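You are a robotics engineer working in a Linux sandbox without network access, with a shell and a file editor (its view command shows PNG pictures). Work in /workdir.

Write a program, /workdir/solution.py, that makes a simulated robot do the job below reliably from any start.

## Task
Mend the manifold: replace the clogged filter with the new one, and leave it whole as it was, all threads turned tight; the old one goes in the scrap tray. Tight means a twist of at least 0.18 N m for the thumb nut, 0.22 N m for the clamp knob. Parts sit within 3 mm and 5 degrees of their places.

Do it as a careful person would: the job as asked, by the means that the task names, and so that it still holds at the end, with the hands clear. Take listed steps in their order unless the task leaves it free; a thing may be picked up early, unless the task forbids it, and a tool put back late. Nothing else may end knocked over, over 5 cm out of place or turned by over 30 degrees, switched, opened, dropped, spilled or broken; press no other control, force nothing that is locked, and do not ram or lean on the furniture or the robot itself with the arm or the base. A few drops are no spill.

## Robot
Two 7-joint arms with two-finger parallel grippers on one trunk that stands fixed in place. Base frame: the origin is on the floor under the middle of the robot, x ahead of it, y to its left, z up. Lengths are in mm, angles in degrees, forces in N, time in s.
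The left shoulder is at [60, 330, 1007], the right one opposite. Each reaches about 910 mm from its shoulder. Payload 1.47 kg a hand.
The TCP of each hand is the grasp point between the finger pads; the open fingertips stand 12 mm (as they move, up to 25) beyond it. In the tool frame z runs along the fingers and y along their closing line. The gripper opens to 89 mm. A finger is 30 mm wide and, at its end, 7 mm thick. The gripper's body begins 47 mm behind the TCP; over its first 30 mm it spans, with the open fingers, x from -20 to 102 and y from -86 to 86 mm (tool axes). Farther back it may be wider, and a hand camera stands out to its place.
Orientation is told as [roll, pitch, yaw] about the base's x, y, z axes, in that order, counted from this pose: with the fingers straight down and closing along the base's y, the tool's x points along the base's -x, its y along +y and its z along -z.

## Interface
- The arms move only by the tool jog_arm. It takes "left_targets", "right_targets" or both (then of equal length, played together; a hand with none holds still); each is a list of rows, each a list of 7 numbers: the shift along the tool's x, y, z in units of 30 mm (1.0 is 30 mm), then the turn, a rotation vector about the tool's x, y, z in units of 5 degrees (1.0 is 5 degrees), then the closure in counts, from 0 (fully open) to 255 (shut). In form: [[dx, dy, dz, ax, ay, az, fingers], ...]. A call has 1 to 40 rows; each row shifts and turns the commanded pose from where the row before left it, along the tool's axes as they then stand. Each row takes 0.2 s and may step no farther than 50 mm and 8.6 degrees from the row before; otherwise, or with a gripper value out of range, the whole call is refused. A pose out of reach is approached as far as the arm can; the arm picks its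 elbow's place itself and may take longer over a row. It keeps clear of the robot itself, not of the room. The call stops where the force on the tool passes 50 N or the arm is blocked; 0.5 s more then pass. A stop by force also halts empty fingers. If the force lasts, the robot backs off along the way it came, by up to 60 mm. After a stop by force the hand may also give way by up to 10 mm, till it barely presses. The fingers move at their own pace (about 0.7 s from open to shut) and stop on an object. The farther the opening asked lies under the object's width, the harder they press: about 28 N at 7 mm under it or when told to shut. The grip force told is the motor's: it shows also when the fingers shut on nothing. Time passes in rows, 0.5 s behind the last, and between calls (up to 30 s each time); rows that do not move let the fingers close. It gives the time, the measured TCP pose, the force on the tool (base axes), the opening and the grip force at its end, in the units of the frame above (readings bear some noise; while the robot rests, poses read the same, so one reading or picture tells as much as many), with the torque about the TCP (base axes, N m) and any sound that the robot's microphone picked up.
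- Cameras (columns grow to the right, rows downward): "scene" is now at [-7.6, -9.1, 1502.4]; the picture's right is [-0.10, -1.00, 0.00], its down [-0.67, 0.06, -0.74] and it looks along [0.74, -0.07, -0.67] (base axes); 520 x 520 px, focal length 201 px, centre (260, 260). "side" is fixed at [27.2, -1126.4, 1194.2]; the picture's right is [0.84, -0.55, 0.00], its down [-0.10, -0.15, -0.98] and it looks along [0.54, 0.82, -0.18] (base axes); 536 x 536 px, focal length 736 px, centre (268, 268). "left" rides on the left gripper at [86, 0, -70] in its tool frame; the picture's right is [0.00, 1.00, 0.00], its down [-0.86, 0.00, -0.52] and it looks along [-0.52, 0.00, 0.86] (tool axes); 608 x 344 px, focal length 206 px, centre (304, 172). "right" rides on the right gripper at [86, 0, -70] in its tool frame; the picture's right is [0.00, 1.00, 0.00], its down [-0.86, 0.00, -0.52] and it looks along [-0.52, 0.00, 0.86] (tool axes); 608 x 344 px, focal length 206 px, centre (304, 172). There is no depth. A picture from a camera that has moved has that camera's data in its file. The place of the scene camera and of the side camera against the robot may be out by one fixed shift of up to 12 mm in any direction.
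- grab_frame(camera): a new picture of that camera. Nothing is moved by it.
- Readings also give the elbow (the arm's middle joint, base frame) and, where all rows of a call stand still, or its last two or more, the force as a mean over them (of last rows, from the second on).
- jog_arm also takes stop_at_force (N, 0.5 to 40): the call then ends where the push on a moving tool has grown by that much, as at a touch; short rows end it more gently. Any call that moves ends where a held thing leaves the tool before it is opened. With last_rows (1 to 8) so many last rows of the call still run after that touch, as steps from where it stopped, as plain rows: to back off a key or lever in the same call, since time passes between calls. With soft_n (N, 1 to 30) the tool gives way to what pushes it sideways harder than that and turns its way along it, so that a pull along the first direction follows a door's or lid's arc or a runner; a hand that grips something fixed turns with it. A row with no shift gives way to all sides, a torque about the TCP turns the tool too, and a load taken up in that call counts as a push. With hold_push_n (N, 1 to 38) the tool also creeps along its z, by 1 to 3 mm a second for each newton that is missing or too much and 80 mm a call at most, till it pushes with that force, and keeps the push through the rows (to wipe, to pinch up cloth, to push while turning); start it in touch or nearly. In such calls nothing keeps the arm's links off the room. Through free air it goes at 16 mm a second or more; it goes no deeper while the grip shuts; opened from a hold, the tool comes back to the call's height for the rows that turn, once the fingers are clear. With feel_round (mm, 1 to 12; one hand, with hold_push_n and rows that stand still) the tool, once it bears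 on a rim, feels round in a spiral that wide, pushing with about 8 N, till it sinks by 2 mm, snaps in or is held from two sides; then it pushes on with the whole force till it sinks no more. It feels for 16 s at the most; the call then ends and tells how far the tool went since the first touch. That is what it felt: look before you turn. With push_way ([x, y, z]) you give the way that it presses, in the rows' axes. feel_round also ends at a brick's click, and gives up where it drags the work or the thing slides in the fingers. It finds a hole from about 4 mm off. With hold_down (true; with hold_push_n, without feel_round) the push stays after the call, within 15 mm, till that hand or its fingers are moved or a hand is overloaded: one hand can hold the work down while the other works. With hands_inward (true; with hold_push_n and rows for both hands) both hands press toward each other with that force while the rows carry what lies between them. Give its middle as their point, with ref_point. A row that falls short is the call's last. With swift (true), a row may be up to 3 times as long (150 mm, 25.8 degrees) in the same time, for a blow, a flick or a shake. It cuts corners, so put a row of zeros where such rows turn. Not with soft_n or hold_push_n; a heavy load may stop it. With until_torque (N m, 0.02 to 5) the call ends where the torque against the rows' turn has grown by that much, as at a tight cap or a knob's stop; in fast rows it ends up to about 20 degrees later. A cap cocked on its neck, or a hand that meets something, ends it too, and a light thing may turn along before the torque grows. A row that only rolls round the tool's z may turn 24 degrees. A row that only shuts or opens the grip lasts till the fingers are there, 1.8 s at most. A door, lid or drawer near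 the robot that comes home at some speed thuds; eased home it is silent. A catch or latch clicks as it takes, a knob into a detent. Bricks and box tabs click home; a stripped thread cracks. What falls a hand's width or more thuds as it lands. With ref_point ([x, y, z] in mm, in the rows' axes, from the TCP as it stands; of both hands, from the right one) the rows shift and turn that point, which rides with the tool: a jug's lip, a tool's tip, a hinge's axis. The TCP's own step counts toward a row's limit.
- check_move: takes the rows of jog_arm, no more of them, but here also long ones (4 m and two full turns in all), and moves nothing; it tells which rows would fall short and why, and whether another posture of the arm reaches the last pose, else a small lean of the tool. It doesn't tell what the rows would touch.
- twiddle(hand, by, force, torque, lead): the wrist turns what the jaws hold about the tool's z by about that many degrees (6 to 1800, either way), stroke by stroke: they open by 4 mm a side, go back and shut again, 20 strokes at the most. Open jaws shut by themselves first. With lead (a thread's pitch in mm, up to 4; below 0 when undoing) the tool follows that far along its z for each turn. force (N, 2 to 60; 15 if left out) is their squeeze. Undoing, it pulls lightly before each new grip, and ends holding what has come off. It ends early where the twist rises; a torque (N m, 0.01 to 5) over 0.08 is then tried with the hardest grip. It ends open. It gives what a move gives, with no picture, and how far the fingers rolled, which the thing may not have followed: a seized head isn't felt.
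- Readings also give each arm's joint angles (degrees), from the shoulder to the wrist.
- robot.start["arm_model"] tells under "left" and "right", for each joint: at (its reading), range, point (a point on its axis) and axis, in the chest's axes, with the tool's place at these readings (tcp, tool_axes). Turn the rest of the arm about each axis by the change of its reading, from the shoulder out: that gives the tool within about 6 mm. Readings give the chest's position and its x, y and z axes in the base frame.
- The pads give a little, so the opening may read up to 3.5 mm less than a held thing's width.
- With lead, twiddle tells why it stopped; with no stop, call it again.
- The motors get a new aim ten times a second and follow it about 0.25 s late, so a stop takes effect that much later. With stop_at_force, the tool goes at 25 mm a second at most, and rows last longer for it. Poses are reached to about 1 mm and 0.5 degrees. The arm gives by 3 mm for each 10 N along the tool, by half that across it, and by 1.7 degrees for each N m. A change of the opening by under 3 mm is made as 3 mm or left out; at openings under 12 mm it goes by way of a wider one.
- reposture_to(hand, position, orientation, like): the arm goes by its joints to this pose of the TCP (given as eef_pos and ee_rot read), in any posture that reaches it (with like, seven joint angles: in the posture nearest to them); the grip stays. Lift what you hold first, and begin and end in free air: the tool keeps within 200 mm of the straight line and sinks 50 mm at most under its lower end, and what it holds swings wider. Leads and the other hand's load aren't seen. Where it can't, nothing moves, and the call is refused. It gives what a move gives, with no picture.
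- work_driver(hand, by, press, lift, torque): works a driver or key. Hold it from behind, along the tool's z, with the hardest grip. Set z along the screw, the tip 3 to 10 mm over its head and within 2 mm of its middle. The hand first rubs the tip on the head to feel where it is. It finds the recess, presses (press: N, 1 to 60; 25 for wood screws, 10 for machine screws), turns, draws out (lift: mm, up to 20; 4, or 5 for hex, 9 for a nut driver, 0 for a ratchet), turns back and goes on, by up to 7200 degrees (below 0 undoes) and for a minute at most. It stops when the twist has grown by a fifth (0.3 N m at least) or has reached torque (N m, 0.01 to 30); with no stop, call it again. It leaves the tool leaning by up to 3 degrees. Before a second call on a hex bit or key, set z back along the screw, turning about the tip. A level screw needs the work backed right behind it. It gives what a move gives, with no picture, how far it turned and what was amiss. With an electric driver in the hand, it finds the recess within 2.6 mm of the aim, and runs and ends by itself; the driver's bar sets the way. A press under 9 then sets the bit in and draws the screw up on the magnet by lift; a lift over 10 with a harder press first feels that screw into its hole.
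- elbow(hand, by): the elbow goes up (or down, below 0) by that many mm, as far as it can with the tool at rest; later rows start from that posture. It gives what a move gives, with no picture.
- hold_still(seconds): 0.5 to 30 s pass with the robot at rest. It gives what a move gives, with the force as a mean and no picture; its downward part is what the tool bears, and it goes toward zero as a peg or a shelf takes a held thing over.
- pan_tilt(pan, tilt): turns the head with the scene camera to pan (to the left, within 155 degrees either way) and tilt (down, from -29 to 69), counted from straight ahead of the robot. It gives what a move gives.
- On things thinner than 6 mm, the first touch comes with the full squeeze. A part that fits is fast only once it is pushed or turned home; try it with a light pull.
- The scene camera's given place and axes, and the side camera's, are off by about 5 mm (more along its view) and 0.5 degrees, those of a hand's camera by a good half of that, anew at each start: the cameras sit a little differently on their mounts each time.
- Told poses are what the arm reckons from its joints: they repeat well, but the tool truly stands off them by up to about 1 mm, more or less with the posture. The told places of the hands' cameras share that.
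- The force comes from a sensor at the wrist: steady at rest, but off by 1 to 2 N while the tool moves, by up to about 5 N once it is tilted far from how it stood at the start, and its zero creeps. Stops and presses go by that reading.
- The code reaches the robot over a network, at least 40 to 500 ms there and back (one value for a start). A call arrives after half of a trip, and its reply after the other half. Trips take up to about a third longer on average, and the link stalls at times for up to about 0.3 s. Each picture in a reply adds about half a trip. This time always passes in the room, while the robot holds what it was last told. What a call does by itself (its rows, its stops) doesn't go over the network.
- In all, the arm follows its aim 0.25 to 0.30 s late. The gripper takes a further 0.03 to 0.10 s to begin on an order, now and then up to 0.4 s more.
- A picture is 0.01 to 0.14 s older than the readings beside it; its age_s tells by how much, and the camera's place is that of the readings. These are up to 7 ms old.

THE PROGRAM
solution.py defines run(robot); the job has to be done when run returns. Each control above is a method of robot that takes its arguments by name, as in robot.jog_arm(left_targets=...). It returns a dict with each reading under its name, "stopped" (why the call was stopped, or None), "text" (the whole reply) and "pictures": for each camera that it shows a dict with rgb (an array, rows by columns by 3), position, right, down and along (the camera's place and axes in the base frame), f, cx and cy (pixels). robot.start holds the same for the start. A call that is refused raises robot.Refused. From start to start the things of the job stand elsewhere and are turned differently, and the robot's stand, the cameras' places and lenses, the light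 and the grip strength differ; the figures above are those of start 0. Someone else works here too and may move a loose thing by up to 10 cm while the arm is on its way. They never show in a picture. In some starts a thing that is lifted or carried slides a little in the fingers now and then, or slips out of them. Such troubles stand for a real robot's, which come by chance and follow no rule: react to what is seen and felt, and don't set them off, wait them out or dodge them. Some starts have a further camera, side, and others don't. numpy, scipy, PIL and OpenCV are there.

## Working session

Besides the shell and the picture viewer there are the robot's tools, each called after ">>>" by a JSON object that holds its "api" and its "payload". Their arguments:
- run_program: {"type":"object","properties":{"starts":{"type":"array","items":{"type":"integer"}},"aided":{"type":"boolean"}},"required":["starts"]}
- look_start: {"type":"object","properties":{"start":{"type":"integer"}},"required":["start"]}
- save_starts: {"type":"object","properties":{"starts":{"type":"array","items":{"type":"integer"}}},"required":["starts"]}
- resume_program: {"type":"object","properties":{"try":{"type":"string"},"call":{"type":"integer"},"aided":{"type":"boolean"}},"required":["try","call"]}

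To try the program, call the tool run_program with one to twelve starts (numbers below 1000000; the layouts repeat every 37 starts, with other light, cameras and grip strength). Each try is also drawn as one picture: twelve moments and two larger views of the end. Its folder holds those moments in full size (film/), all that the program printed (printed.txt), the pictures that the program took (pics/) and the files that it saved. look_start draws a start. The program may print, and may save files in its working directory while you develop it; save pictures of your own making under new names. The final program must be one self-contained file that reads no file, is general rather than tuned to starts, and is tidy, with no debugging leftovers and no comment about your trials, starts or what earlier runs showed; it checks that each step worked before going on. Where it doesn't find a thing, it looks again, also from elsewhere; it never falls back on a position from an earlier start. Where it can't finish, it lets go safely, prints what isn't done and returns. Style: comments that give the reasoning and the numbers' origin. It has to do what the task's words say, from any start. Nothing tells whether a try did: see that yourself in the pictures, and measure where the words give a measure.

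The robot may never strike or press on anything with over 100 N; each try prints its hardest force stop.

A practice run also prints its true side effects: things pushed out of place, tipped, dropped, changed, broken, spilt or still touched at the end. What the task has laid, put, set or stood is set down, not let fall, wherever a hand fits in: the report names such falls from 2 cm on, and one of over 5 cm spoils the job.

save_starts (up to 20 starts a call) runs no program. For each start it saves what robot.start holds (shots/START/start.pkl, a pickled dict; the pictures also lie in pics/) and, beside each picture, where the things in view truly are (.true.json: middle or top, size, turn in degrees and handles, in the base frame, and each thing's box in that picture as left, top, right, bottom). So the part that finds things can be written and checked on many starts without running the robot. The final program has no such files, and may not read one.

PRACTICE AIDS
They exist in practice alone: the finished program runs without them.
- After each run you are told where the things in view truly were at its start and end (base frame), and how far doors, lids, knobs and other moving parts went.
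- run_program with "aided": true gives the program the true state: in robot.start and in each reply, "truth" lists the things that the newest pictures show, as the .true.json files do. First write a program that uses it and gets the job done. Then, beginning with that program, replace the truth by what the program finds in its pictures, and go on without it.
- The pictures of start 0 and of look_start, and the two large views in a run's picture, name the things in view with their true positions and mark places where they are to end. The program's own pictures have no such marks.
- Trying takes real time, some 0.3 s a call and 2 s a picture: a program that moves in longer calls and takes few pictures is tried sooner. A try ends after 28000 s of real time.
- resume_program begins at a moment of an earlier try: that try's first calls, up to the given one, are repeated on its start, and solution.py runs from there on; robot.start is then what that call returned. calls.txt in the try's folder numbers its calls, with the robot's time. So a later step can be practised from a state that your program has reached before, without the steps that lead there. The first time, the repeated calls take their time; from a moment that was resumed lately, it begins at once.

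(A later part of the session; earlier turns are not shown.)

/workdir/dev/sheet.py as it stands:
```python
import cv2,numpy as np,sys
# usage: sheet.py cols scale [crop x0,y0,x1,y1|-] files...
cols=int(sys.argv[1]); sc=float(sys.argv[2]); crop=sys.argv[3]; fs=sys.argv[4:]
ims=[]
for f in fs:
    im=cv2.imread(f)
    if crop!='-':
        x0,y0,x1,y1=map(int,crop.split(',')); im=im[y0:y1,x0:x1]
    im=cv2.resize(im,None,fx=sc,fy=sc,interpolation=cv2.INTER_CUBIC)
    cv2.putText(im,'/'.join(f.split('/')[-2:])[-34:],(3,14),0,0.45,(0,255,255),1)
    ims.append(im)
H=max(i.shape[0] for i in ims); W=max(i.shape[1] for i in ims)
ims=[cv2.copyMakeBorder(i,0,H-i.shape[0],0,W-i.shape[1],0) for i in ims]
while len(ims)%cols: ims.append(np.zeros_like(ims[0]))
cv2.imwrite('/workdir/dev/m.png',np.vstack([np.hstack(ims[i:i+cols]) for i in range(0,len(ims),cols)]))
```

```bash
cd /workdir; cat dev/tab.py; python3 dev/tab.py; cat shots/0/pics/000_scene.true.json | head -c 3000
```

```text
import json,glob,pickle
for s in range(37):
    T={}
    for f in glob.glob(f'shots/{s}/pics/*.true.json'):
        for t in json.load(open(f))['things']:
            T[t['name']]=t
    d=pickle.load(open(f'shots/{s}/start.pkl','rb'))
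    print(s,list(d['pictures']), d['left_eef_pos'],d['left_ee_rot'],d['right_eef_pos'],d['right_ee_rot'],d['chest position'],d['head pan, tilt'], [ (p['f'],p['rgb'].shape) for p in d['pictures'].values()])
    for n,t in T.items():
        print('    ',n,t.get('centre',t.get('top')),t['size'],t['yaw'],t.get('tilt'),t.get('foot_top_z'))
0 ['scene', 'right', 'left', 'side'] [379.5, 95.3, 1169.9] [0.0, -0.1, 0.0] [406.6, -221.2, 1097.3] [-0.1, -0.1, -0.1] [0.1, 0.1, 1006.8] [-5.5, 42.3] [(201.3, (520, 520, 3)), (205.9, (344, 608, 3)), (205.9, (344, 608, 3)), (736.3, (536, 536, 3))]
     bowl seal [690.0, -100.0, 782.0] [54.0, 54.0, 4.0] -90.0 0 [780.0, 784.0]
     new filter [576.0, -181.0, 770.0] [28.0, 28.0, 60.0] -146.0 0 [740.0, 800.0]
     filter bowl [690.0, -100.0, 831.0] [51.0, 51.0, 94.0] -90.0 0 [784.0, 878.0]
     fiber washer [690.0, -100.0, 880.0] [22.0, 22.0, 4.0] -90.0 0 [878.0, 882.0]
     clamp knob [690.0, -100.0, 894.0] [38.0, 38.0, 25.0] -90.0 0 [882.0, 907.0]
     scrap [745.0, 180.0, 744.0] [144.0, 104.0] -55.0 None None
1 ['scene', 'right', 'left', 'side'] [389.2, 41.3, 1061.7] [0.0, 0.0, 0.0] [318.5, -228.2, 1141.3] [-0.2, -0.1, 0.1] [-0.1, 0.0, 1006.9] [-11.3, 46.8] [(264.9, (520, 520, 3)), (205.9, (344, 608, 3)), (205.9, (344, 608, 3)), (594.5, (536, 536, 3))]
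     bowl seal [640.0, -100.0, 782.0] [54.0, 54.0, 4.0] -90.0 0 [780.0, 784.0]
     new filter [605.0, -438.0, 770.0] [28.0, 28.0, 60.0] -176.0 0 [740.0, 800.0]
     filter bowl [640.0, -100.0, 831.0] [51.0, 51.0, 94.0] -90.0 0 [784.0, 878.0]
     fiber washer [640.0, -100.0, 880.0] [22.0, 22.0, 4.0] -90.0 0 [878.0, 882.0]
     clamp knob [640.0, -100.0, 894.0] [38.0, 38.0, 25.0] -90.0 0 [882.0, 907.0]
     scrap [649.0, 105.0, 744.0] [144.0, 104.0] -72.0 None None
     scrap tray [649.0, 105.0, 755.0] [150.0, 110.0, 30.0] -72.0 0 [740.0, 770.0]
2 ['scene', 'right', 'left', 'side'] [388.0, 48.2, 1062.1] [0.0, 0.0, -0.1] [343.2, -187.9, 1186.3] [0.3, -0.1, -0.1] [-0.0, 0.0, 1007.0] [-13.4, 39.6] [(228.1, (520, 520, 3)), (205.9, (344, 608, 3)), (205.9, (344, 608, 3)), (672.3, (536, 536, 3))]
     bowl seal [690.0, -150.0, 782.0] [54.0, 54.0, 4.0] -90.0 0 [780.0, 784.0]
     new filter [716.0, -310.0, 770.0] [28.0, 28.0, 60.0] 57.0 0 [740.0, 800.0]
     filter bowl [690.0, -150.0, 831.0] [51.0, 51.0, 94.0] -90.0 0 [784.0, 878.0]
     fiber washer [690.0, -150.0, 880.0] [22.0, 22.0, 4.0] -90.0 0 [878.0, 882.0]
     clamp knob [690.0, -150.0, 894.0] [38.0, 38.0, 25.0] -90.0 0 [882.0, 907.0]
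     scrap [648.0, 67.0, 744.0] [144.0, 104.0] -94.0 None None
     scrap tray [648.0, 67.0, 755.0] [150.0, 110.0, 30.0] -94.0 0 [740.0, 770.0]
3 ['scene', 'right', 'left', 'side'] [389.7, 36.9, 1061.7] [0.0, 0.0, 0.0] [391.8, -246.1, 1111.3] [0.0, 0.0, 0.0] [0.1, 0.0, 1007.0] [-4.6, 47.2] [(263.0, (520, 520, 3)), (205.9, (344, 608, 3)), (205.9, (344, 608, 3)), (594.1, (536, 536, 3))]
     bowl seal [640.0, -150.0, 782.0] [54.0, 54.0, 4.0] -90.0 0 [780.0, 784.0]
     new filter [698.0, -468.0, 770.0] [28.0, 28.0, 60.0] -109.0 0 [740.0, 800.0]
     filter bowl [640.0, -150.0, 831.0] [51.0, 51.0, 94.0] -90.0 0 [784.0, 878.0]
     fiber washer [640.0, -150.0, 880.0] [22.0, 22.0, 4.0] -90.0 0 [878.0, 882.0]
     clamp knob [640.0, -150.0, 894.0] [38.0, 38.0, 25.0] -90.0 0 [882.0, 907.0]
     scrap [610.0, 210.0, 744.0] [144.0, 104.0] -53.0 None None
     scrap tray [610.0, 210.0, 755.0] [150.0, 110.0, 30.0] -53.0 0 [740.0, 770.0]
4 ['scene', 'right', 'left', 'side'] [361.5, 150.0, 1141.9] [0.0, 0.0, 0.0] [360.4, -153.4, 1152.3] [0.0, 0.0, 0.0] [-0.0, 0.1, 1007.0] [3.0, 44.8] [(211.9, (520, 520, 3)), (205.9, (344, 608, 3)), (205.9, (344, 608, 3)), (736.3, (536, 536, 3))]
     bowl seal [640.0, -100.0, 782.0] [54.0, 54.0, 4.0] -90.0 0 [780.0, 784.0]
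     new filter [671.0, -242.0, 770.0] [28.0, 28.0, 60.0] -87.0 0 [740.0, 800.0]
     filter bowl [640.0, -100.0, 831.0] [51.0, 51.0, 94.0] -90.0 0 [784.0, 878.0]
     clamp knob [640.0, -100.0, 894.0] [38.0, 38.0, 25.0] -90.0 0 [882.0, 907.0]
     scrap [690.0, 248.0, 744.0] [144.0, 104.0] -100.0 None None
5 ['scene', 'right', 'left', 'side'] [364.7, 285.9, 1120.7] [0.0, 0.0, 0.0] [376.3, -107.9, 1149.4] [0.0, 0.0, 0.0] [0.2, 0.0, 1007.0] [14.5, 46.9] [(243.7, (520, 520, 3)), (205.9, (344, 608, 3)), (205.9, (344, 608, 3)), (586.9, (536, 536, 3))]
     bowl seal [640.0, 50.0, 782.0] [54.0, 54.0, 4.0] -90.0 0 [780.0, 784.0]
     new filter [715.0, -45.0, 770.0] [28.0, 28.0, 60.0] -71.0 0 [740.0, 800.0]
     filter bowl [640.0, 50.0, 831.0] [51.0, 51.0, 94.0] -90.0 0 [784.0, 878.0]
     fiber washer [640.0, 50.0, 880.0] [22.0, 22.0, 4.0] -90.0 0 [878.0, 882.0]
     clamp knob [640.0, 50.0, 894.0] [38.0, 38.0, 25.0] -90.0 0 [882.0, 907.0]
     scrap [661.0, 418.0, 744.0] [144.0, 104.0] -74.0 None None
6 ['scene', 'right', 'left', 'side'] [376.4, 109.2, 1191.6] [0.0, -0.1, 0.0] [348.8, -177.3, 1183.2] [0.0, 0.0, 0.0] [0.0, -0.1, 1007.1] [-7.9, 40.0] [(236.4, (520, 520, 3)), (205.9, (344, 608, 3)), (205.9, (344, 608, 3)), (529.7, (536, 536, 3))]
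     bowl seal [640.0, -50.0, 782.0] [54.0, 54.0, 4.0] -90.0 0 [780.0, 784.0]
     new filter [533.0, -172.0, 770.0] [28.0, 28.0, 60.0] 113.0 0 [740.0, 800.0]
     filter bowl [640.0, -50.0, 831.0] [51.0, 51.0, 94.0] -90.0 0 [784.0, 878.0]
     fiber washer [640.0, -50.0, 880.0] [22.0, 22.0, 4.0] -90.0 0 [878.0, 882.0]
     clamp knob [640.0, -50.0, 894.0] [38.0, 38.0, 25.0] -90.0 0 [882.0, 907.0]
     scrap [710.0, 157.0, 744.0] [144.0, 104.0] -93.0 None None
7 ['scene', 'right', 'left', 'side'] [458.1, 64.1, 1186.9] [0.0, 0.0, 0.0] [314.3, -232.3, 1173.4] [0.0, 0.1, 0.2] [0.1, 0.1, 1007.0] [-11.7, 44.6] [(209.2, (520, 520, 3)), (205.9, (344, 608, 3)), (205.9, (344, 608, 3)), (528.8, (536, 536, 3))]
     bowl seal [690.0, -100.0, 782.0] [54.0, 54.0, 4.0] -90.0 0 [780.0, 784.0]
     new filter [624.0, -394.0, 770.0] [28.0, 28.0, 60.0] -122.0 0 [740.0, 800.0]
     filter bowl [690.0, -100.0, 831.0] [51.0, 51.0, 94.0] -90.0 0 [784.0, 878.0]
     fiber washer [690.0, -100.0, 880.0] [22.0, 22.0, 4.0] -90.0 0 [878.0, 882.0]
     clamp knob [690.0, -100.0, 894.0] [38.0, 38.0, 25.0] -90.0 0 [882.0, 907.0]
     scrap [744.0, 129.0, 744.0] [144.0, 104.0] -87.0 None None
8 ['scene', 'right', 'left', 'side'] [372.9, 119.5, 1089.4] [0.1, 0.1, 0.1] [347.2, -180.7, 1117.0] [0.0, 0.0, 0.0] [-0.0, 0.1, 1007.0] [2.6, 50.3] [(246.3, (520, 520, 3)), (205.9, (344, 608, 3)), (205.9, (344, 608, 3)), (538.6, (536, 536, 3))]
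     bowl seal [640.0, -150.0, 782.0] [54.0, 54.0, 4.0] -90.0 0 [780.0, 784.0]
     new filter [646.0, -265.0, 770.0] [28.0, 28.0, 60.0] -131.0 0 [740.0, 800.0]
     filter bowl [640.0, -150.0, 831.0] [51.0, 51.0, 94.0] -90.0 0 [784.0, 878.0]
     fiber washer [640.0, -150.0, 880.0] [22.0, 22.0, 4.0] -90.0 0 [878.0, 882.0]
     clamp knob [640.0, -150.0, 894.0] [38.0, 38.0, 25.0] -90.0 0 [882.0, 907.0]
     scrap [629.0, 182.0, 744.0] [144.0, 104.0] -79.0 None None
     scrap tray [629.0, 182.0, 755.0] [150.0, 110.0, 30.0] -79.0 0 [740.0, 770.0]
9 ['scene', 'right', 'left', 'side'] [347.9, 179.7, 1181.8] [-0.1, -0.1, 0.0] [360.4, -152.5, 1101.8] [0.0, 0.0, 0.0] [-0.1, 0.0, 1006.9] [3.7, 46.7] [(260.1, (520, 520, 3)), (205.9, (344, 608, 3)), (205.9, (344, 608, 3)), (517.1, (536, 536, 3))]
     bowl seal [640.0, 50.0, 782.0] [54.0, 54.0, 4.0] -90.0 0 [780.0, 784.0]
     new filter [709.0, -322.0, 770.0] [28.0, 28.0, 60.0] 132.0 0 [740.0, 800.0]
     filter bowl [640.0, 50.0, 831.0] [51.0, 51.0, 94.0] -90.0 0 [784.0, 878.0]
     fiber washer [640.0, 50.0, 880.0] [22.0, 22.0, 4.0] -90.0 0 [878.0, 882.0]
     clamp knob [640.0, 50.0, 894.0] [38.0, 38.0, 25.0] -90.0 0 [882.0, 907.0]
     scrap [572.0, 346.0, 744.0] [144.0, 104.0] -100.0 None None
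10 ['scene', 'right', 'left', 'side'] [376.6, 108.1, 1087.5] [0.0, 0.0, 0.0] [433.0, -234.3, 1118.4] [0.0, 0.0, 0.0] [-0.1, -0.1, 1007.1] [-6.4, 31.1] [(206.8, (520, 520, 3)), (205.9, (344, 608, 3)), (205.9, (344, 608, 3)), (620.5, (536, 536, 3))]
     bowl seal [690.0, -50.0, 782.0] [54.0, 54.0, 4.0] -90.0 0 [780.0, 784.0]
     new filter [772.0, -372.0, 770.0] [28.0, 28.0, 60.0] -169.0 0 [740.0, 800.0]
     filter bowl [690.0, -50.0, 831.0] [51.0, 51.0, 94.0] -90.0 0 [784.0, 878.0]
     fiber washer [690.0, -50.0, 880.0] [22.0, 22.0, 4.0] -90.0 0 [878.0, 882.0]
     clamp knob [690.0, -50.0, 894.0] [38.0, 38.0, 25.0] -90.0 0 [882.0, 907.0]
     scrap [734.0, 286.0, 744.0] [144.0, 104.0] -116.0 None None
11 ['scene', 'right', 'left', 'side'] [322.1, 222.8, 1131.9] [0.0, 0.0, 0.0] [381.2, -90.8, 1120.2] [0.0, 0.0, 0.0] [0.2, 0.1, 1007.1] [9.6, 46.6] [(249.3, (520, 520, 3)), (205.9, (344, 608, 3)), (205.9, (344, 608, 3)), (736.3, (536, 536, 3))]
     bowl seal [640.0, 50.0, 782.0] [54.0, 54.0, 4.0] -90.0 0 [780.0, 784.0]
     new filter [574.0, -52.0, 770.0] [28.0, 28.0, 60.0] 37.0 0 [740.0, 800.0]
     filter bowl [640.0, 50.0, 831.0] [51.0, 51.0, 94.0] -90.0 0 [784.0, 878.0]
     fiber washer [640.0, 50.0, 880.0] [22.0, 22.0, 4.0] -90.0 0 [878.0, 882.0]
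     clamp knob [640.0, 50.0, 894.0] [38.0, 38.0, 25.0] -90.0 0 [882.0, 907.0]
     scrap [608.0, 254.0, 744.0] [144.0, 104.0] -109.0 None None
12 ['scene', 'right', 'left', 'side'] [377.6, 104.8, 1189.1] [0.0, 0.0, 0.0] [341.3, -191.8, 1178.8] [0.0, 0.0, 0.0] [0.0, -0.0, 1006.9] [-11.1, 54.6] [(263.5, (520, 520, 3)), (205.9, (344, 608, 3)), (205.9, (344, 608, 3)), (589.0, (536, 536, 3))]
     bowl seal [690.0, -50.0, 782.0] [54.0, 54.0, 4.0] -90.0 0 [780.0, 784.0]
     new filter [770.0, -395.0, 770.0] [28.0, 28.0, 60.0] -107.0 0 [740.0, 800.0]
     filter bowl [690.0, -50.0, 831.0] [51.0, 51.0, 94.0] -90.0 0 [784.0, 878.0]
     fiber washer [690.0, -50.0, 880.0] [22.0, 22.0, 4.0] -90.0 0 [878.0, 882.0]
     clamp knob [690.0, -50.0, 894.0] [38.0, 38.0, 25.0] -90.0 0 [882.0, 907.0]
     scrap [680.0, 163.0, 744.0] [144.0, 104.0] -121.0 None None
13 ['scene', 'right', 'left', 'side'] [391.7, 247.4, 1168.9] [0.0, -0.1, 0.0] [364.8, -142.3, 1157.8] [0.0, 0.0, 0.0] [-0.1, 0.2, 1007.1] [17.4, 50.5] [(258.0, (520, 520, 3)), (205.9, (344, 608, 3)), (205.9, (344, 608, 3)), (719.3, (536, 536, 3))]
     bowl seal [640.0, 50.0, 782.0] [54.0, 54.0, 4.0] -90.0 0 [780.0, 784.0]
     new filter [672.0, -106.0, 770.0] [28.0, 28.0, 60.0] -147.0 0 [740.0, 800.0]
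     filter bowl [640.0, 50.0, 831.0] [51.0, 51.0, 94.0] -90.0 0 [784.0, 878.0]
     fiber washer [640.0, 50.0, 880.0] [22.0, 22.0, 4.0] -90.0 0 [878.0, 882.0]
     clamp knob [640.0, 50.0, 894.0] [38.0, 38.0, 25.0] -90.0 0 [882.0, 907.0]
     scrap [653.0, 340.0, 744.0] [144.0, 104.0] -61.0 None None
14 ['scene', 'right', 'left', 'side'] [339.2, 194.6, 1144.7] [-0.2, -0.1, -0.3] [367.3, -136.0, 1087.8] [0.0, 0.0, 0.0] [0.1, -0.1, 1007.1] [7.7, 42.7] [(228.7, (520, 520, 3)), (205.9, (344, 608, 3)), (205.9, (344, 608, 3)), (736.3, (536, 536, 3))]
     bowl seal [640.0, 50.0, 782.0] [54.0, 54.0, 4.0] -90.0 0 [780.0, 784.0]
     new filter [575.0, -94.0, 770.0] [28.0, 28.0, 60.0] 122.0 0 [740.0, 800.0]
     filter bowl [640.0, 50.0, 831.0] [51.0, 51.0, 94.0] -90.0 0 [784.0, 878.0]
     clamp knob [640.0, 50.0, 894.0] [38.0, 38.0, 25.0] -90.0 0 [882.0, 907.0]
     scrap [798.0, 374.0, 744.0] [144.0, 104.0] -71.0 None None
15 ['scene', 'right', 'left', 'side'] [365.4, 140.5, 1184.5] [0.0, 0.0, 0.0] [344.1, -187.9, 1108.5] [-0.1, 0.1, -0.1] [-0.0, -0.0, 1007.1] [1.9, 45.1] [(205.1, (520, 520, 3)), (205.9, (344, 608, 3)), (205.9, (344, 608, 3)), (736.3, (536, 536, 3))]
     bowl seal [640.0, 0.0, 782.0] [54.0, 54.0, 4.0] -90.0 0 [780.0, 784.0]
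     new filter [703.0, -281.0, 770.0] [28.0, 28.0, 60.0] 79.0 0 [740.0, 800.0]
     filter bowl [640.0, 0.0, 831.0] [51.0, 51.0, 94.0] -90.0 0 [784.0, 878.0]
     fiber washer [640.0, 0.0, 880.0] [22.0, 22.0, 4.0] -90.0 0 [878.0, 882.0]
     clamp knob [640.0, 0.0, 894.0] [38.0, 38.0, 25.0] -90.0 0 [882.0, 907.0]
     scrap [662.0, 263.0, 744.0] [144.0, 104.0] -71.0 None None
16 ['scene', 'right', 'left', 'side'] [384.8, 69.3, 1123.4] [-0.1, 0.0, 0.0] [331.3, -209.7, 1159.4] [0.0, -0.1, 0.1] [0.0, -0.1, 1006.9] [-0.5, 48.1] [(229.4, (520, 520, 3)), (205.9, (344, 608, 3)), (205.9, (344, 608, 3)), (653.6, (536, 536, 3))]
     bowl seal [640.0, -100.0, 782.0] [54.0, 54.0, 4.0] -90.0 0 [780.0, 784.0]
     new filter [743.0, -312.0, 770.0] [28.0, 28.0, 60.0] -57.0 0 [740.0, 800.0]
     filter bowl [640.0, -100.0, 831.0] [51.0, 51.0, 94.0] -90.0 0 [784.0, 878.0]
     fiber washer [640.0, -100.0, 880.0] [22.0, 22.0, 4.0] -90.0 0 [878.0, 882.0]
     clamp knob [640.0, -100.0, 894.0] [38.0, 38.0, 25.0] -90.0 0 [882.0, 907.0]
     scrap [675.0, 145.0, 744.0] [144.0, 104.0] -99.0 None None
17 ['scene', 'right', 'left', 'side'] [350.3, 175.5, 1142.6] [0.0, 0.1, 0.0] [379.0, -98.8, 1105.7] [0.0, 0.0, 0.0] [-0.0, 0.0, 1007.1] [1.0, 50.6] [(207.4, (520, 520, 3)), (205.9, (344, 608, 3)), (205.9, (344, 608, 3)), (581.1, (536, 536, 3))]
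     bowl seal [690.0, 50.0, 782.0] [54.0, 54.0, 4.0] -90.0 0 [780.0, 784.0]
     new filter [685.0, -110.0, 770.0] [28.0, 28.0, 60.0] 48.0 0 [740.0, 800.0]
     filter bowl [690.0, 50.0, 831.0] [51.0, 51.0, 94.0] -90.0 0 [784.0, 878.0]
     fiber washer [690.0, 50.0, 880.0] [22.0, 22.0, 4.0] -90.0 0 [878.0, 882.0]
     clamp knob [690.0, 50.0, 894.0] [38.0, 38.0, 25.0] -90.0 0 [882.0, 907.0]
     scrap [726.0, 390.0, 744.0] [144.0, 104.0] -89.0 None None
18 ['scene', 'right', 'left', 'side'] [362.4, 147.1, 1124.6] [0.1, 0.1, -0.1] [400.3, -232.2, 1082.5] [0.0, 0.0, 0.0] [-0.0, 0.1, 1007.1] [-1.0, 37.4] [(216.6, (520, 520, 3)), (205.9, (344, 608, 3)), (205.9, (344, 608, 3)), (682.9, (536, 536, 3))]
     bowl seal [640.0, -50.0, 782.0] [54.0, 54.0, 4.0] -90.0 0 [780.0, 784.0]
     new filter [723.0, -433.0, 770.0] [28.0, 28.0, 60.0] -27.0 0 [740.0, 800.0]
     filter bowl [640.0, -50.0, 831.0] [51.0, 51.0, 94.0] -90.0 0 [784.0, 878.0]
     fiber washer [640.0, -50.0, 880.0] [22.0, 22.0, 4.0] -90.0 0 [878.0, 882.0]
     clamp knob [640.0, -50.0, 894.0] [38.0, 38.0, 25.0] -90.0 0 [882.0, 907.0]
     scrap [717.0, 252.0, 744.0] [144.0, 104.0] -83.0 None None
19 ['scene', 'right', 'left', 'side'] [382.6, 81.1, 1133.9] [0.1, 0.1, 0.0] [338.8, -196.2, 1140.3] [0.0, 0.0, 0.0] [0.0, -0.0, 1007.0] [-2.3, 47.2] [(215.3, (520, 520, 3)), (205.9, (344, 608, 3)), (205.9, (344, 608, 3)), (596.6, (536, 536, 3))]
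     bowl seal [690.0, -150.0, 782.0] [54.0, 54.0, 4.0] -90.0 0 [780.0, 784.0]
     new filter [873.0, -347.0, 770.0] [28.0, 28.0, 60.0] -64.0 0 [740.0, 800.0]
     filter bowl [690.0, -150.0, 831.0] [51.0, 51.0, 94.0] -90.0 0 [784.0, 878.0]
     fiber washer [690.0, -150.0, 880.0] [22.0, 22.0, 4.0] -90.0 0 [878.0, 882.0]
     clamp knob [690.0, -150.0, 894.0] [38.0, 38.0, 25.0] -90.0 0 [882.0, 907.0]
     scrap [639.0, 157.0, 744.0] [144.0, 104.0] -106.0 None None
20 ['scene', 'right', 'left', 'side'] [361.2, 150.6, 1120.8] [0.0, 0.0, -0.1] [404.9, -224.3, 1087.1] [0.0, -0.1, 0.0] [0.1, 0.0, 1007.0] [4.0, 46.9] [(210.9, (520, 520, 3)), (205.9, (344, 608, 3)), (205.9, (344, 608, 3)), (563.4, (536, 536, 3))]
     bowl seal [640.0, -150.0, 782.0] [54.0, 54.0, 4.0] -90.0 0 [780.0, 784.0]
     new filter [714.0, -28.0, 770.0] [28.0, 28.0, 60.0] -7.0 0 [740.0, 800.0]
     filter bowl [640.0, -150.0, 831.0] [51.0, 51.0, 94.0] -90.0 0 [784.0, 878.0]
     fiber washer [640.0, -150.0, 880.0] [22.0, 22.0, 4.0] -90.0 0 [878.0, 882.0]
     clamp knob [640.0, -150.0, 894.0] [38.0, 38.0, 25.0] -90.0 0 [882.0, 907.0]
     scrap [617.0, 214.0, 744.0] [144.0, 104.0] -67.0 None None
21 ['scene', 'right', 'left', 'side'] [317.8, 39.8, 1137.9] [0.0, 0.0, 0.0] [385.2, -256.3, 1101.6] [0.0, 0.0, 0.0] [-0.1, -0.1, 1006.9] [-7.4, 46.4] [(203.0, (520, 520, 3)), (205.9, (344, 608, 3)), (205.9, (344, 608, 3)), (600.4, (536, 536, 3))]
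     bowl seal [640.0, -150.0, 782.0] [54.0, 54.0, 4.0] -90.0 0 [780.0, 784.0]
     new filter [649.0, -503.0, 770.0] [28.0, 28.0, 60.0] -178.0 0 [740.0, 800.0]
     filter bowl [640.0, -150.0, 831.0] [51.0, 51.0, 94.0] -90.0 0 [784.0, 878.0]
     fiber washer [640.0, -150.0, 880.0] [22.0, 22.0, 4.0] -90.0 0 [878.0, 882.0]
     clamp knob [640.0, -150.0, 894.0] [38.0, 38.0, 25.0] -90.0 0 [882.0, 907.0]
     scrap [637.0, 176.0, 744.0] [144.0, 104.0] -74.0 None None
22 ['scene', 'right', 'left', 'side'] [380.0, 92.2, 1124.5] [0.0, 0.0, -0.1] [374.1, -272.2, 1136.6] [0.1, -0.1, 0.1] [0.0, 0.0, 1007.0] [-11.0, 46.8] [(204.3, (520, 520, 3)), (205.9, (344, 608, 3)), (205.9, (344, 608, 3)), (736.3, (536, 536, 3))]
     bowl seal [640.0, -150.0, 782.0] [54.0, 54.0, 4.0] -90.0 0 [780.0, 784.0]
     new filter [628.0, -438.0, 770.0] [28.0, 28.0, 60.0] -77.0 0 [740.0, 800.0]
     filter bowl [640.0, -150.0, 831.0] [51.0, 51.0, 94.0] -90.0 0 [784.0, 878.0]
     fiber washer [640.0, -150.0, 880.0] [22.0, 22.0, 4.0] -90.0 0 [878.0, 882.0]
     clamp knob [640.0, -150.0, 894.0] [38.0, 38.0, 25.0] -90.0 0 [882.0, 907.0]
     scrap [649.0, 105.0, 744.0] [144.0, 104.0] -55.0 None None
23 ['scene', 'right', 'left', 'side'] [372.6, 119.4, 1086.1] [0.0, 0.0, 0.0] [346.8, -181.4, 1154.6] [0.0, 0.0, 0.0] [0.0, -0.0, 1006.8] [2.9, 45.7] [(212.9, (520, 520, 3)), (205.9, (344, 608, 3)), (205.9, (344, 608, 3)), (567.1, (536, 536, 3))]
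     bowl seal [640.0, -50.0, 782.0] [54.0, 54.0, 4.0] -90.0 0 [780.0, 784.0]
     new filter [629.0, -226.0, 770.0] [28.0, 28.0, 60.0] 176.0 0 [740.0, 800.0]
     filter bowl [640.0, -50.0, 831.0] [51.0, 51.0, 94.0] -90.0 0 [784.0, 878.0]
     fiber washer [640.0, -50.0, 880.0] [22.0, 22.0, 4.0] -90.0 0 [878.0, 882.0]
     clamp knob [640.0, -50.0, 894.0] [38.0, 38.0, 25.0] -90.0 0 [882.0, 907.0]
     scrap [688.0, 294.0, 744.0] [144.0, 104.0] -53.0 None None
24 ['scene', 'right', 'left', 'side'] [378.5, 101.1, 1188.4] [0.0, -0.1, 0.1] [330.1, -210.9, 1171.0] [0.0, 0.0, 0.0] [-0.0, 0.0, 1007.0] [-3.3, 46.0] [(264.4, (520, 520, 3)), (205.9, (344, 608, 3)), (205.9, (344, 608, 3)), (736.3, (536, 536, 3))]
     bowl seal [640.0, -50.0, 782.0] [54.0, 54.0, 4.0] -90.0 0 [780.0, 784.0]
     new filter [602.0, -429.0, 770.0] [28.0, 28.0, 60.0] -5.0 0 [740.0, 800.0]
     filter bowl [640.0, -50.0, 831.0] [51.0, 51.0, 94.0] -90.0 0 [784.0, 878.0]
     clamp knob [640.0, -50.0, 894.0] [38.0, 38.0, 25.0] -90.0 0 [882.0, 907.0]
     scrap [749.0, 289.0, 744.0] [144.0, 104.0] -121.0 None None
25 ['scene', 'right', 'left', 'side'] [369.2, 130.4, 1144.9] [0.1, -0.1, -0.1] [314.0, -234.5, 1161.0] [-0.1, 0.1, 0.0] [0.0, -0.0, 1007.0] [-3.7, 45.5] [(218.3, (520, 520, 3)), (205.9, (344, 608, 3)), (205.9, (344, 608, 3)), (736.3, (536, 536, 3))]
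     bowl seal [640.0, -100.0, 782.0] [54.0, 54.0, 4.0] -90.0 0 [780.0, 784.0]
     new filter [646.0, -279.0, 770.0] [28.0, 28.0, 60.0] 49.0 0 [740.0, 800.0]
     filter bowl [640.0, -100.0, 831.0] [51.0, 51.0, 94.0] -90.0 0 [784.0, 878.0]
     fiber washer [640.0, -100.0, 880.0] [22.0, 22.0, 4.0] -90.0 0 [878.0, 882.0]
     clamp knob [640.0, -100.0, 894.0] [38.0, 38.0, 25.0] -90.0 0 [882.0, 907.0]
     scrap [611.0, 103.0, 744.0] [144.0, 104.0] -125.0 None None
26 ['scene', 'right', 'left', 'side'] [349.6, 176.3, 1114.0] [0.0, 0.0, 0.0] [340.8, -192.3, 1120.6] [0.0, 0.0, 0.0] [0.1, 0.1, 1006.9] [3.4, 49.3] [(230.8, (520, 520, 3)), (205.9, (344, 608, 3)), (205.9, (344, 608, 3)), (736.3, (536, 536, 3))]
     bowl seal [640.0, -50.0, 782.0] [54.0, 54.0, 4.0] -90.0 0 [780.0, 784.0]
     new filter [725.0, -222.0, 770.0] [28.0, 28.0, 60.0] -161.0 0 [740.0, 800.0]
     filter bowl [640.0, -50.0, 831.0] [51.0, 51.0, 94.0] -90.0 0 [784.0, 878.0]
     fiber washer [640.0, -50.0, 880.0] [22.0, 22.0, 4.0] -90.0 0 [878.0, 882.0]
     clamp knob [640.0, -50.0, 894.0] [38.0, 38.0, 25.0] -90.0 0 [882.0, 907.0]
     scrap [660.0, 283.0, 744.0] [144.0, 104.0] -67.0 None None
27 ['scene', 'right', 'left', 'side'] [370.0, 129.1, 1188.2] [-0.1, 0.0, 0.1] [359.6, -155.4, 1098.0] [0.1, 0.0, 0.4] [-0.0, -0.1, 1007.2] [-1.4, 37.3] [(195.9, (520, 520, 3)), (205.9, (344, 608, 3)), (205.9, (344, 608, 3)), (619.8, (536, 536, 3))]
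     bowl seal [640.0, 0.0, 782.0] [54.0, 54.0, 4.0] -90.0 0 [780.0, 784.0]
     new filter [674.0, -288.0, 770.0] [28.0, 28.0, 60.0] 47.0 0 [740.0, 800.0]
     filter bowl [640.0, 0.0, 831.0] [51.0, 51.0, 94.0] -90.0 0 [784.0, 878.0]
     fiber washer [640.0, 0.0, 880.0] [22.0, 22.0, 4.0] -90.0 0 [878.0, 882.0]
     clamp knob [640.0, 0.0, 894.0] [38.0, 38.0, 25.0] -90.0 0 [882.0, 907.0]
     scrap [781.0, 327.0, 744.0] [144.0, 104.0] -52.0 None None
28 ['scene', 'right', 'left', 'side'] [365.0, 141.6, 1105.7] [0.0, 0.0, 0.0] [361.4, -148.9, 1181.6] [0.0, 0.0, 0.1] [0.1, 0.2, 1007.0] [2.7, 45.9] [(251.4, (520, 520, 3)), (205.9, (344, 608, 3)), (205.9, (344, 608, 3)), (656.7, (536, 536, 3))]
     bowl seal [640.0, 0.0, 782.0] [54.0, 54.0, 4.0] -90.0 0 [780.0, 784.0]
     new filter [668.0, -221.0, 770.0] [28.0, 28.0, 60.0] 114.0 0 [740.0, 800.0]
     filter bowl [640.0, 0.0, 831.0] [51.0, 51.0, 94.0] -90.0 0 [784.0, 878.0]
     fiber washer [640.0, 0.0, 880.0] [22.0, 22.0, 4.0] -90.0 0 [878.0, 882.0]
     clamp knob [640.0, 0.0, 894.0] [38.0, 38.0, 25.0] -90.0 0 [882.0, 907.0]
     scrap [696.0, 282.0, 744.0] [144.0, 104.0] -101.0 None None
29 ['scene', 'right', 'left', 'side'] [377.4, 103.8, 1086.4] [0.0, 0.0, 0.0] [344.6, -186.5, 1118.2] [0.0, 0.0, -0.1] [0.0, 0.2, 1007.1] [3.0, 45.4] [(242.5, (520, 520, 3)), (205.9, (344, 608, 3)), (205.9, (344, 608, 3)), (623.4, (536, 536, 3))]
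     bowl seal [690.0, -100.0, 782.0] [54.0, 54.0, 4.0] -90.0 0 [780.0, 784.0]
     new filter [603.0, -185.0, 770.0] [28.0, 28.0, 60.0] -63.0 0 [740.0, 800.0]
     filter bowl [690.0, -100.0, 831.0] [51.0, 51.0, 94.0] -90.0 0 [784.0, 878.0]
     fiber washer [690.0, -100.0, 880.0] [22.0, 22.0, 4.0] -90.0 0 [878.0, 882.0]
     clamp knob [690.0, -100.0, 894.0] [38.0, 38.0, 25.0] -90.0 0 [882.0, 907.0]
     scrap [707.0, 246.0, 744.0] [144.0, 104.0] -81.0 None None
30 ['scene', 'right', 'left', 'side'] [378.3, 101.4, 1139.7] [0.1, 0.0, 0.0] [358.8, -157.0, 1087.5] [0.0, -0.1, 0.0] [0.1, 0.1, 1007.0] [3.4, 45.9] [(210.0, (520, 520, 3)), (205.9, (344, 608, 3)), (205.9, (344, 608, 3)), (736.3, (536, 536, 3))]
     bowl seal [640.0, -100.0, 782.0] [54.0, 54.0, 4.0] -90.0 0 [780.0, 784.0]
     new filter [661.0, -277.0, 770.0] [28.0, 28.0, 60.0] -11.0 0 [740.0, 800.0]
     filter bowl [640.0, -100.0, 831.0] [51.0, 51.0, 94.0] -90.0 0 [784.0, 878.0]
     fiber washer [640.0, -100.0, 880.0] [22.0, 22.0, 4.0] -90.0 0 [878.0, 882.0]
     clamp knob [640.0, -100.0, 894.0] [38.0, 38.0, 25.0] -90.0 0 [882.0, 907.0]
     scrap [722.0, 234.0, 744.0] [144.0, 104.0] -99.0 None None
31 ['scene', 'right', 'left', 'side'] [365.8, 139.0, 1187.2] [0.0, 0.1, -0.1] [354.7, -165.0, 1144.9] [0.0, 0.0, 0.0] [0.1, -0.0, 1007.1] [1.6, 46.8] [(253.4, (520, 520, 3)), (205.9, (344, 608, 3)), (205.9, (344, 608, 3)), (599.2, (536, 536, 3))]
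     bowl seal [640.0, -50.0, 782.0] [54.0, 54.0, 4.0] -90.0 0 [780.0, 784.0]
     new filter [683.0, -320.0, 770.0] [28.0, 28.0, 60.0] -21.0 0 [740.0, 800.0]
     filter bowl [640.0, -50.0, 831.0] [51.0, 51.0, 94.0] -90.0 0 [784.0, 878.0]
     fiber washer [640.0, -50.0, 880.0] [22.0, 22.0, 4.0] -90.0 0 [878.0, 882.0]
     clamp knob [640.0, -50.0, 894.0] [38.0, 38.0, 25.0] -90.0 0 [882.0, 907.0]
     scrap [615.0, 263.0, 744.0] [144.0, 104.0] -60.0 None None
32 ['scene', 'right', 'left', 'side'] [386.2, 63.2, 1103.7] [-0.1, 0.0, 0.0] [349.3, -177.3, 1145.9] [0.0, 0.0, 0.0] [-0.1, 0.1, 1006.9] [1.2, 46.1] [(260.4, (520, 520, 3)), (205.9, (344, 608, 3)), (205.9, (344, 608, 3)), (736.3, (536, 536, 3))]
     bowl seal [640.0, -150.0, 782.0] [54.0, 54.0, 4.0] -90.0 0 [780.0, 784.0]
     new filter [560.0, -299.0, 770.0] [28.0, 28.0, 60.0] -148.0 0 [740.0, 800.0]
     filter bowl [640.0, -150.0, 831.0] [51.0, 51.0, 94.0] -90.0 0 [784.0, 878.0]
     clamp knob [640.0, -150.0, 894.0] [38.0, 38.0, 25.0] -90.0 0 [882.0, 907.0]
     scrap [679.0, 174.0, 744.0] [144.0, 104.0] -83.0 None None
33 ['scene', 'right', 'left', 'side'] [376.2, 108.4, 1084.8] [0.0, 0.0, 0.0] [336.6, -200.2, 1142.4] [0.0, 0.0, -0.1] [0.1, -0.0, 1007.2] [-2.5, 46.7] [(212.8, (520, 520, 3)), (205.9, (344, 608, 3)), (205.9, (344, 608, 3)), (617.6, (536, 536, 3))]
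     bowl seal [640.0, -100.0, 782.0] [54.0, 54.0, 4.0] -90.0 0 [780.0, 784.0]
     new filter [538.0, -199.0, 770.0] [28.0, 28.0, 60.0] 51.0 0 [740.0, 800.0]
     filter bowl [640.0, -100.0, 831.0] [51.0, 51.0, 94.0] -90.0 0 [784.0, 878.0]
     fiber washer [640.0, -100.0, 880.0] [22.0, 22.0, 4.0] -90.0 0 [878.0, 882.0]
     clamp knob [640.0, -100.0, 894.0] [38.0, 38.0, 25.0] -90.0 0 [882.0, 907.0]
     scrap [680.0, 163.0, 744.0] [144.0, 104.0] -69.0 None None
34 ['scene', 'right', 'left', 'side'] [340.9, 193.8, 1155.2] [0.1, -0.1, -0.1] [355.1, -165.3, 1133.1] [0.1, -0.1, 0.0] [0.4, 0.0, 1006.9] [5.1, 47.4] [(212.6, (520, 520, 3)), (205.9, (344, 608, 3)), (205.9, (344, 608, 3)), (551.7, (536, 536, 3))]
     bowl seal [640.0, -50.0, 782.0] [54.0, 54.0, 4.0] -90.0 0 [780.0, 784.0]
     new filter [529.0, -70.0, 770.0] [28.0, 28.0, 60.0] 29.0 0 [740.0, 800.0]
     filter bowl [640.0, -50.0, 831.0] [51.0, 51.0, 94.0] -90.0 0 [784.0, 878.0]
     fiber washer [640.0, -50.0, 880.0] [22.0, 22.0, 4.0] -90.0 0 [878.0, 882.0]
     clamp knob [640.0, -50.0, 894.0] [38.0, 38.0, 25.0] -90.0 0 [882.0, 907.0]
     scrap [819.0, 249.0, 744.0] [144.0, 104.0] -128.0 None None
35 ['scene', 'right', 'left', 'side'] [378.7, 99.5, 1088.4] [0.0, 0.0, 0.0] [337.7, -198.2, 1135.8] [-0.1, 0.0, 0.0] [0.0, 0.1, 1007.0] [-1.3, 45.4] [(253.8, (520, 520, 3)), (205.9, (344, 608, 3)), (205.9, (344, 608, 3)), (517.5, (536, 536, 3))]
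     bowl seal [640.0, -50.0, 782.0] [54.0, 54.0, 4.0] -90.0 0 [780.0, 784.0]
     new filter [739.0, -268.0, 770.0] [28.0, 28.0, 60.0] 98.0 0 [740.0, 800.0]
     filter bowl [640.0, -50.0, 831.0] [51.0, 51.0, 94.0] -90.0 0 [784.0, 878.0]
     fiber washer [640.0, -50.0, 880.0] [22.0, 22.0, 4.0] -90.0 0 [878.0, 882.0]
     clamp knob [640.0, -50.0, 894.0] [38.0, 38.0, 25.0] -90.0 0 [882.0, 907.0]
     scrap [689.0, 215.0, 744.0] [144.0, 104.0] -101.0 None None
36 ['scene', 'right', 'left', 'side'] [372.3, 123.4, 1161.5] [-0.1, 0.1, 0.1] [358.0, -156.7, 1152.2] [-0.1, 0.0, -0.1] [-0.1, -0.2, 1006.9] [-0.3, 47.3] [(226.9, (520, 520, 3)), (205.9, (344, 608, 3)), (205.9, (344, 608, 3)), (569.9, (536, 536, 3))]
     bowl seal [640.0, -50.0, 782.0] [54.0, 54.0, 4.0] -90.0 0 [780.0, 784.0]
     new filter [528.0, -189.0, 770.0] [28.0, 28.0, 60.0] 63.0 0 [740.0, 800.0]
     filter bowl [640.0, -50.0, 831.0] [51.0, 51.0, 94.0] -90.0 0 [784.0, 878.0]
     fiber washer [640.0, -50.0, 880.0] [22.0, 22.0, 4.0] -90.0 0 [878.0, 882.0]
     clamp knob [640.0, -50.0, 894.0] [38.0, 38.0, 25.0] -90.0 0 [882.0, 907.0]
     scrap [737.0, 230.0, 744.0] [144.0, 104.0] -130.0 None None
{"time_s": 0.0, "things": [{"name": "bowl seal", "centre": [690.0, -100.0, 782.0], "size": [54.0, 54.0, 4.0], "yaw": -90.0, "tilt": 0, "foot_top_z": [780.0, 784.0]}, {"name": "new filter", "centre": [576.0, -181.0, 770.0], "size": [28.0, 28.0, 60.0], "yaw": -146.0, "tilt": 0, "foot_top_z": [740.0, 800.0], "box": [281, 283, 288, 296]}, {"name": "filter bowl", "centre": [690.0, -100.0, 831.0], "size": [51.0, 51.0, 94.0], "yaw": -90.0, "tilt": 0, "foot_top_z": [784.0, 878.0], "box": [259, 256, 270, 275]}, {"name": "fiber washer", "centre": [690.0, -100.0, 880.0], "size": [22.0, 22.0, 4.0], "yaw": -90.0, "tilt": 0, "foot_top_z":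 [878.0, 882.0]}, {"name": "clamp knob", "centre": [690.0, -100.0, 894.0], "size": [38.0, 38.0, 25.0], "yaw": -90.0, "tilt": 0, "foot_top_z": [882.0, 907.0], "box": [261, 250, 269, 258]}, {"name": "scrap", "top": [745.0, 180.0, 744.0], "size": [144.0, 104.0], "yaw": -55.0}]}
```

```bash
cd /workdir; python3 dev/sheet.py 2 1.3 - runs/011_start0/pics/004_left.png runs/011_start0/pics/008_right.png runs/011_start19/pics/004_left.png runs/011_start19/pics/008_right.png runs/011_start5/pics/004_left.png runs/011_start5/pics/008_right.png
```

```text
(no output)
```

View /workdir/dev/m.png

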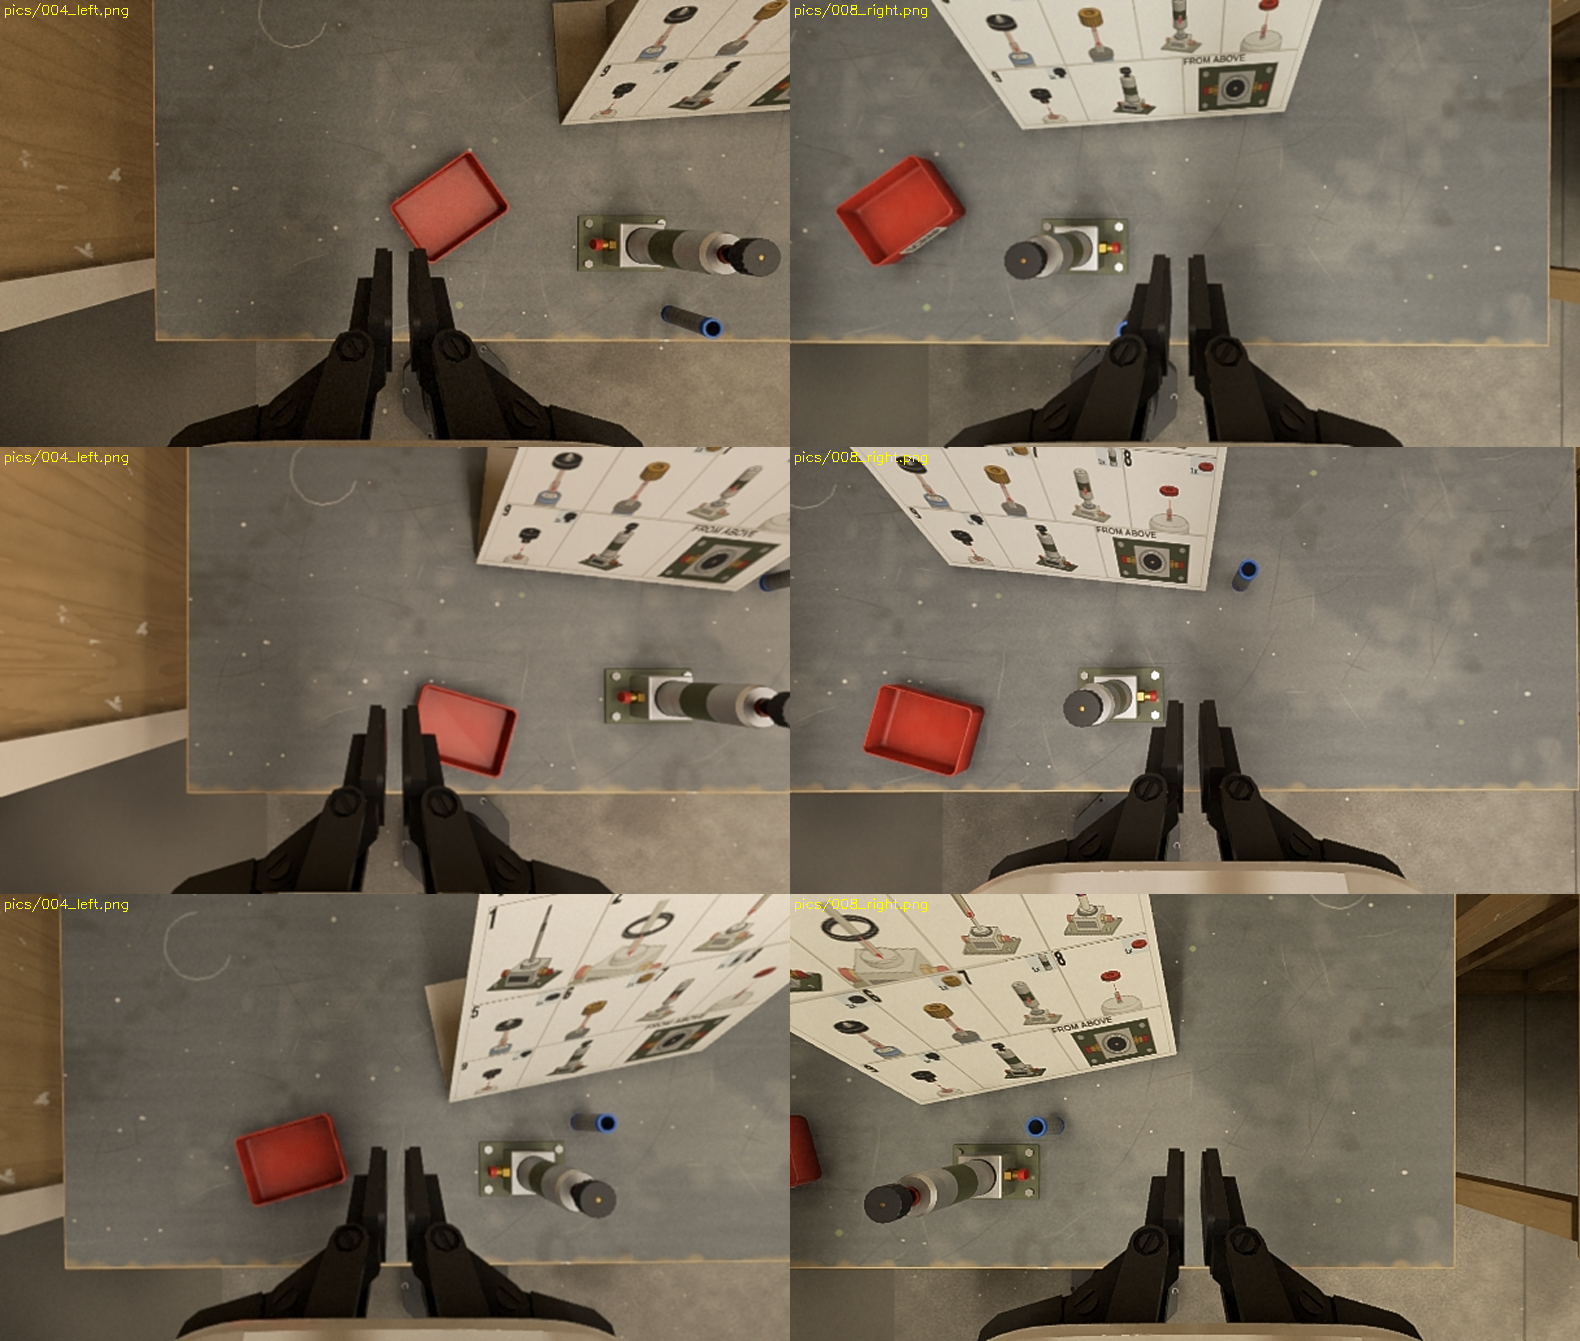

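```bash
cd /workdir; python3 dev/sheet.py 3 0.85 - $(ls runs/011_start19/pics/*_right.png | tail -12)
```

```text
(no output)
```

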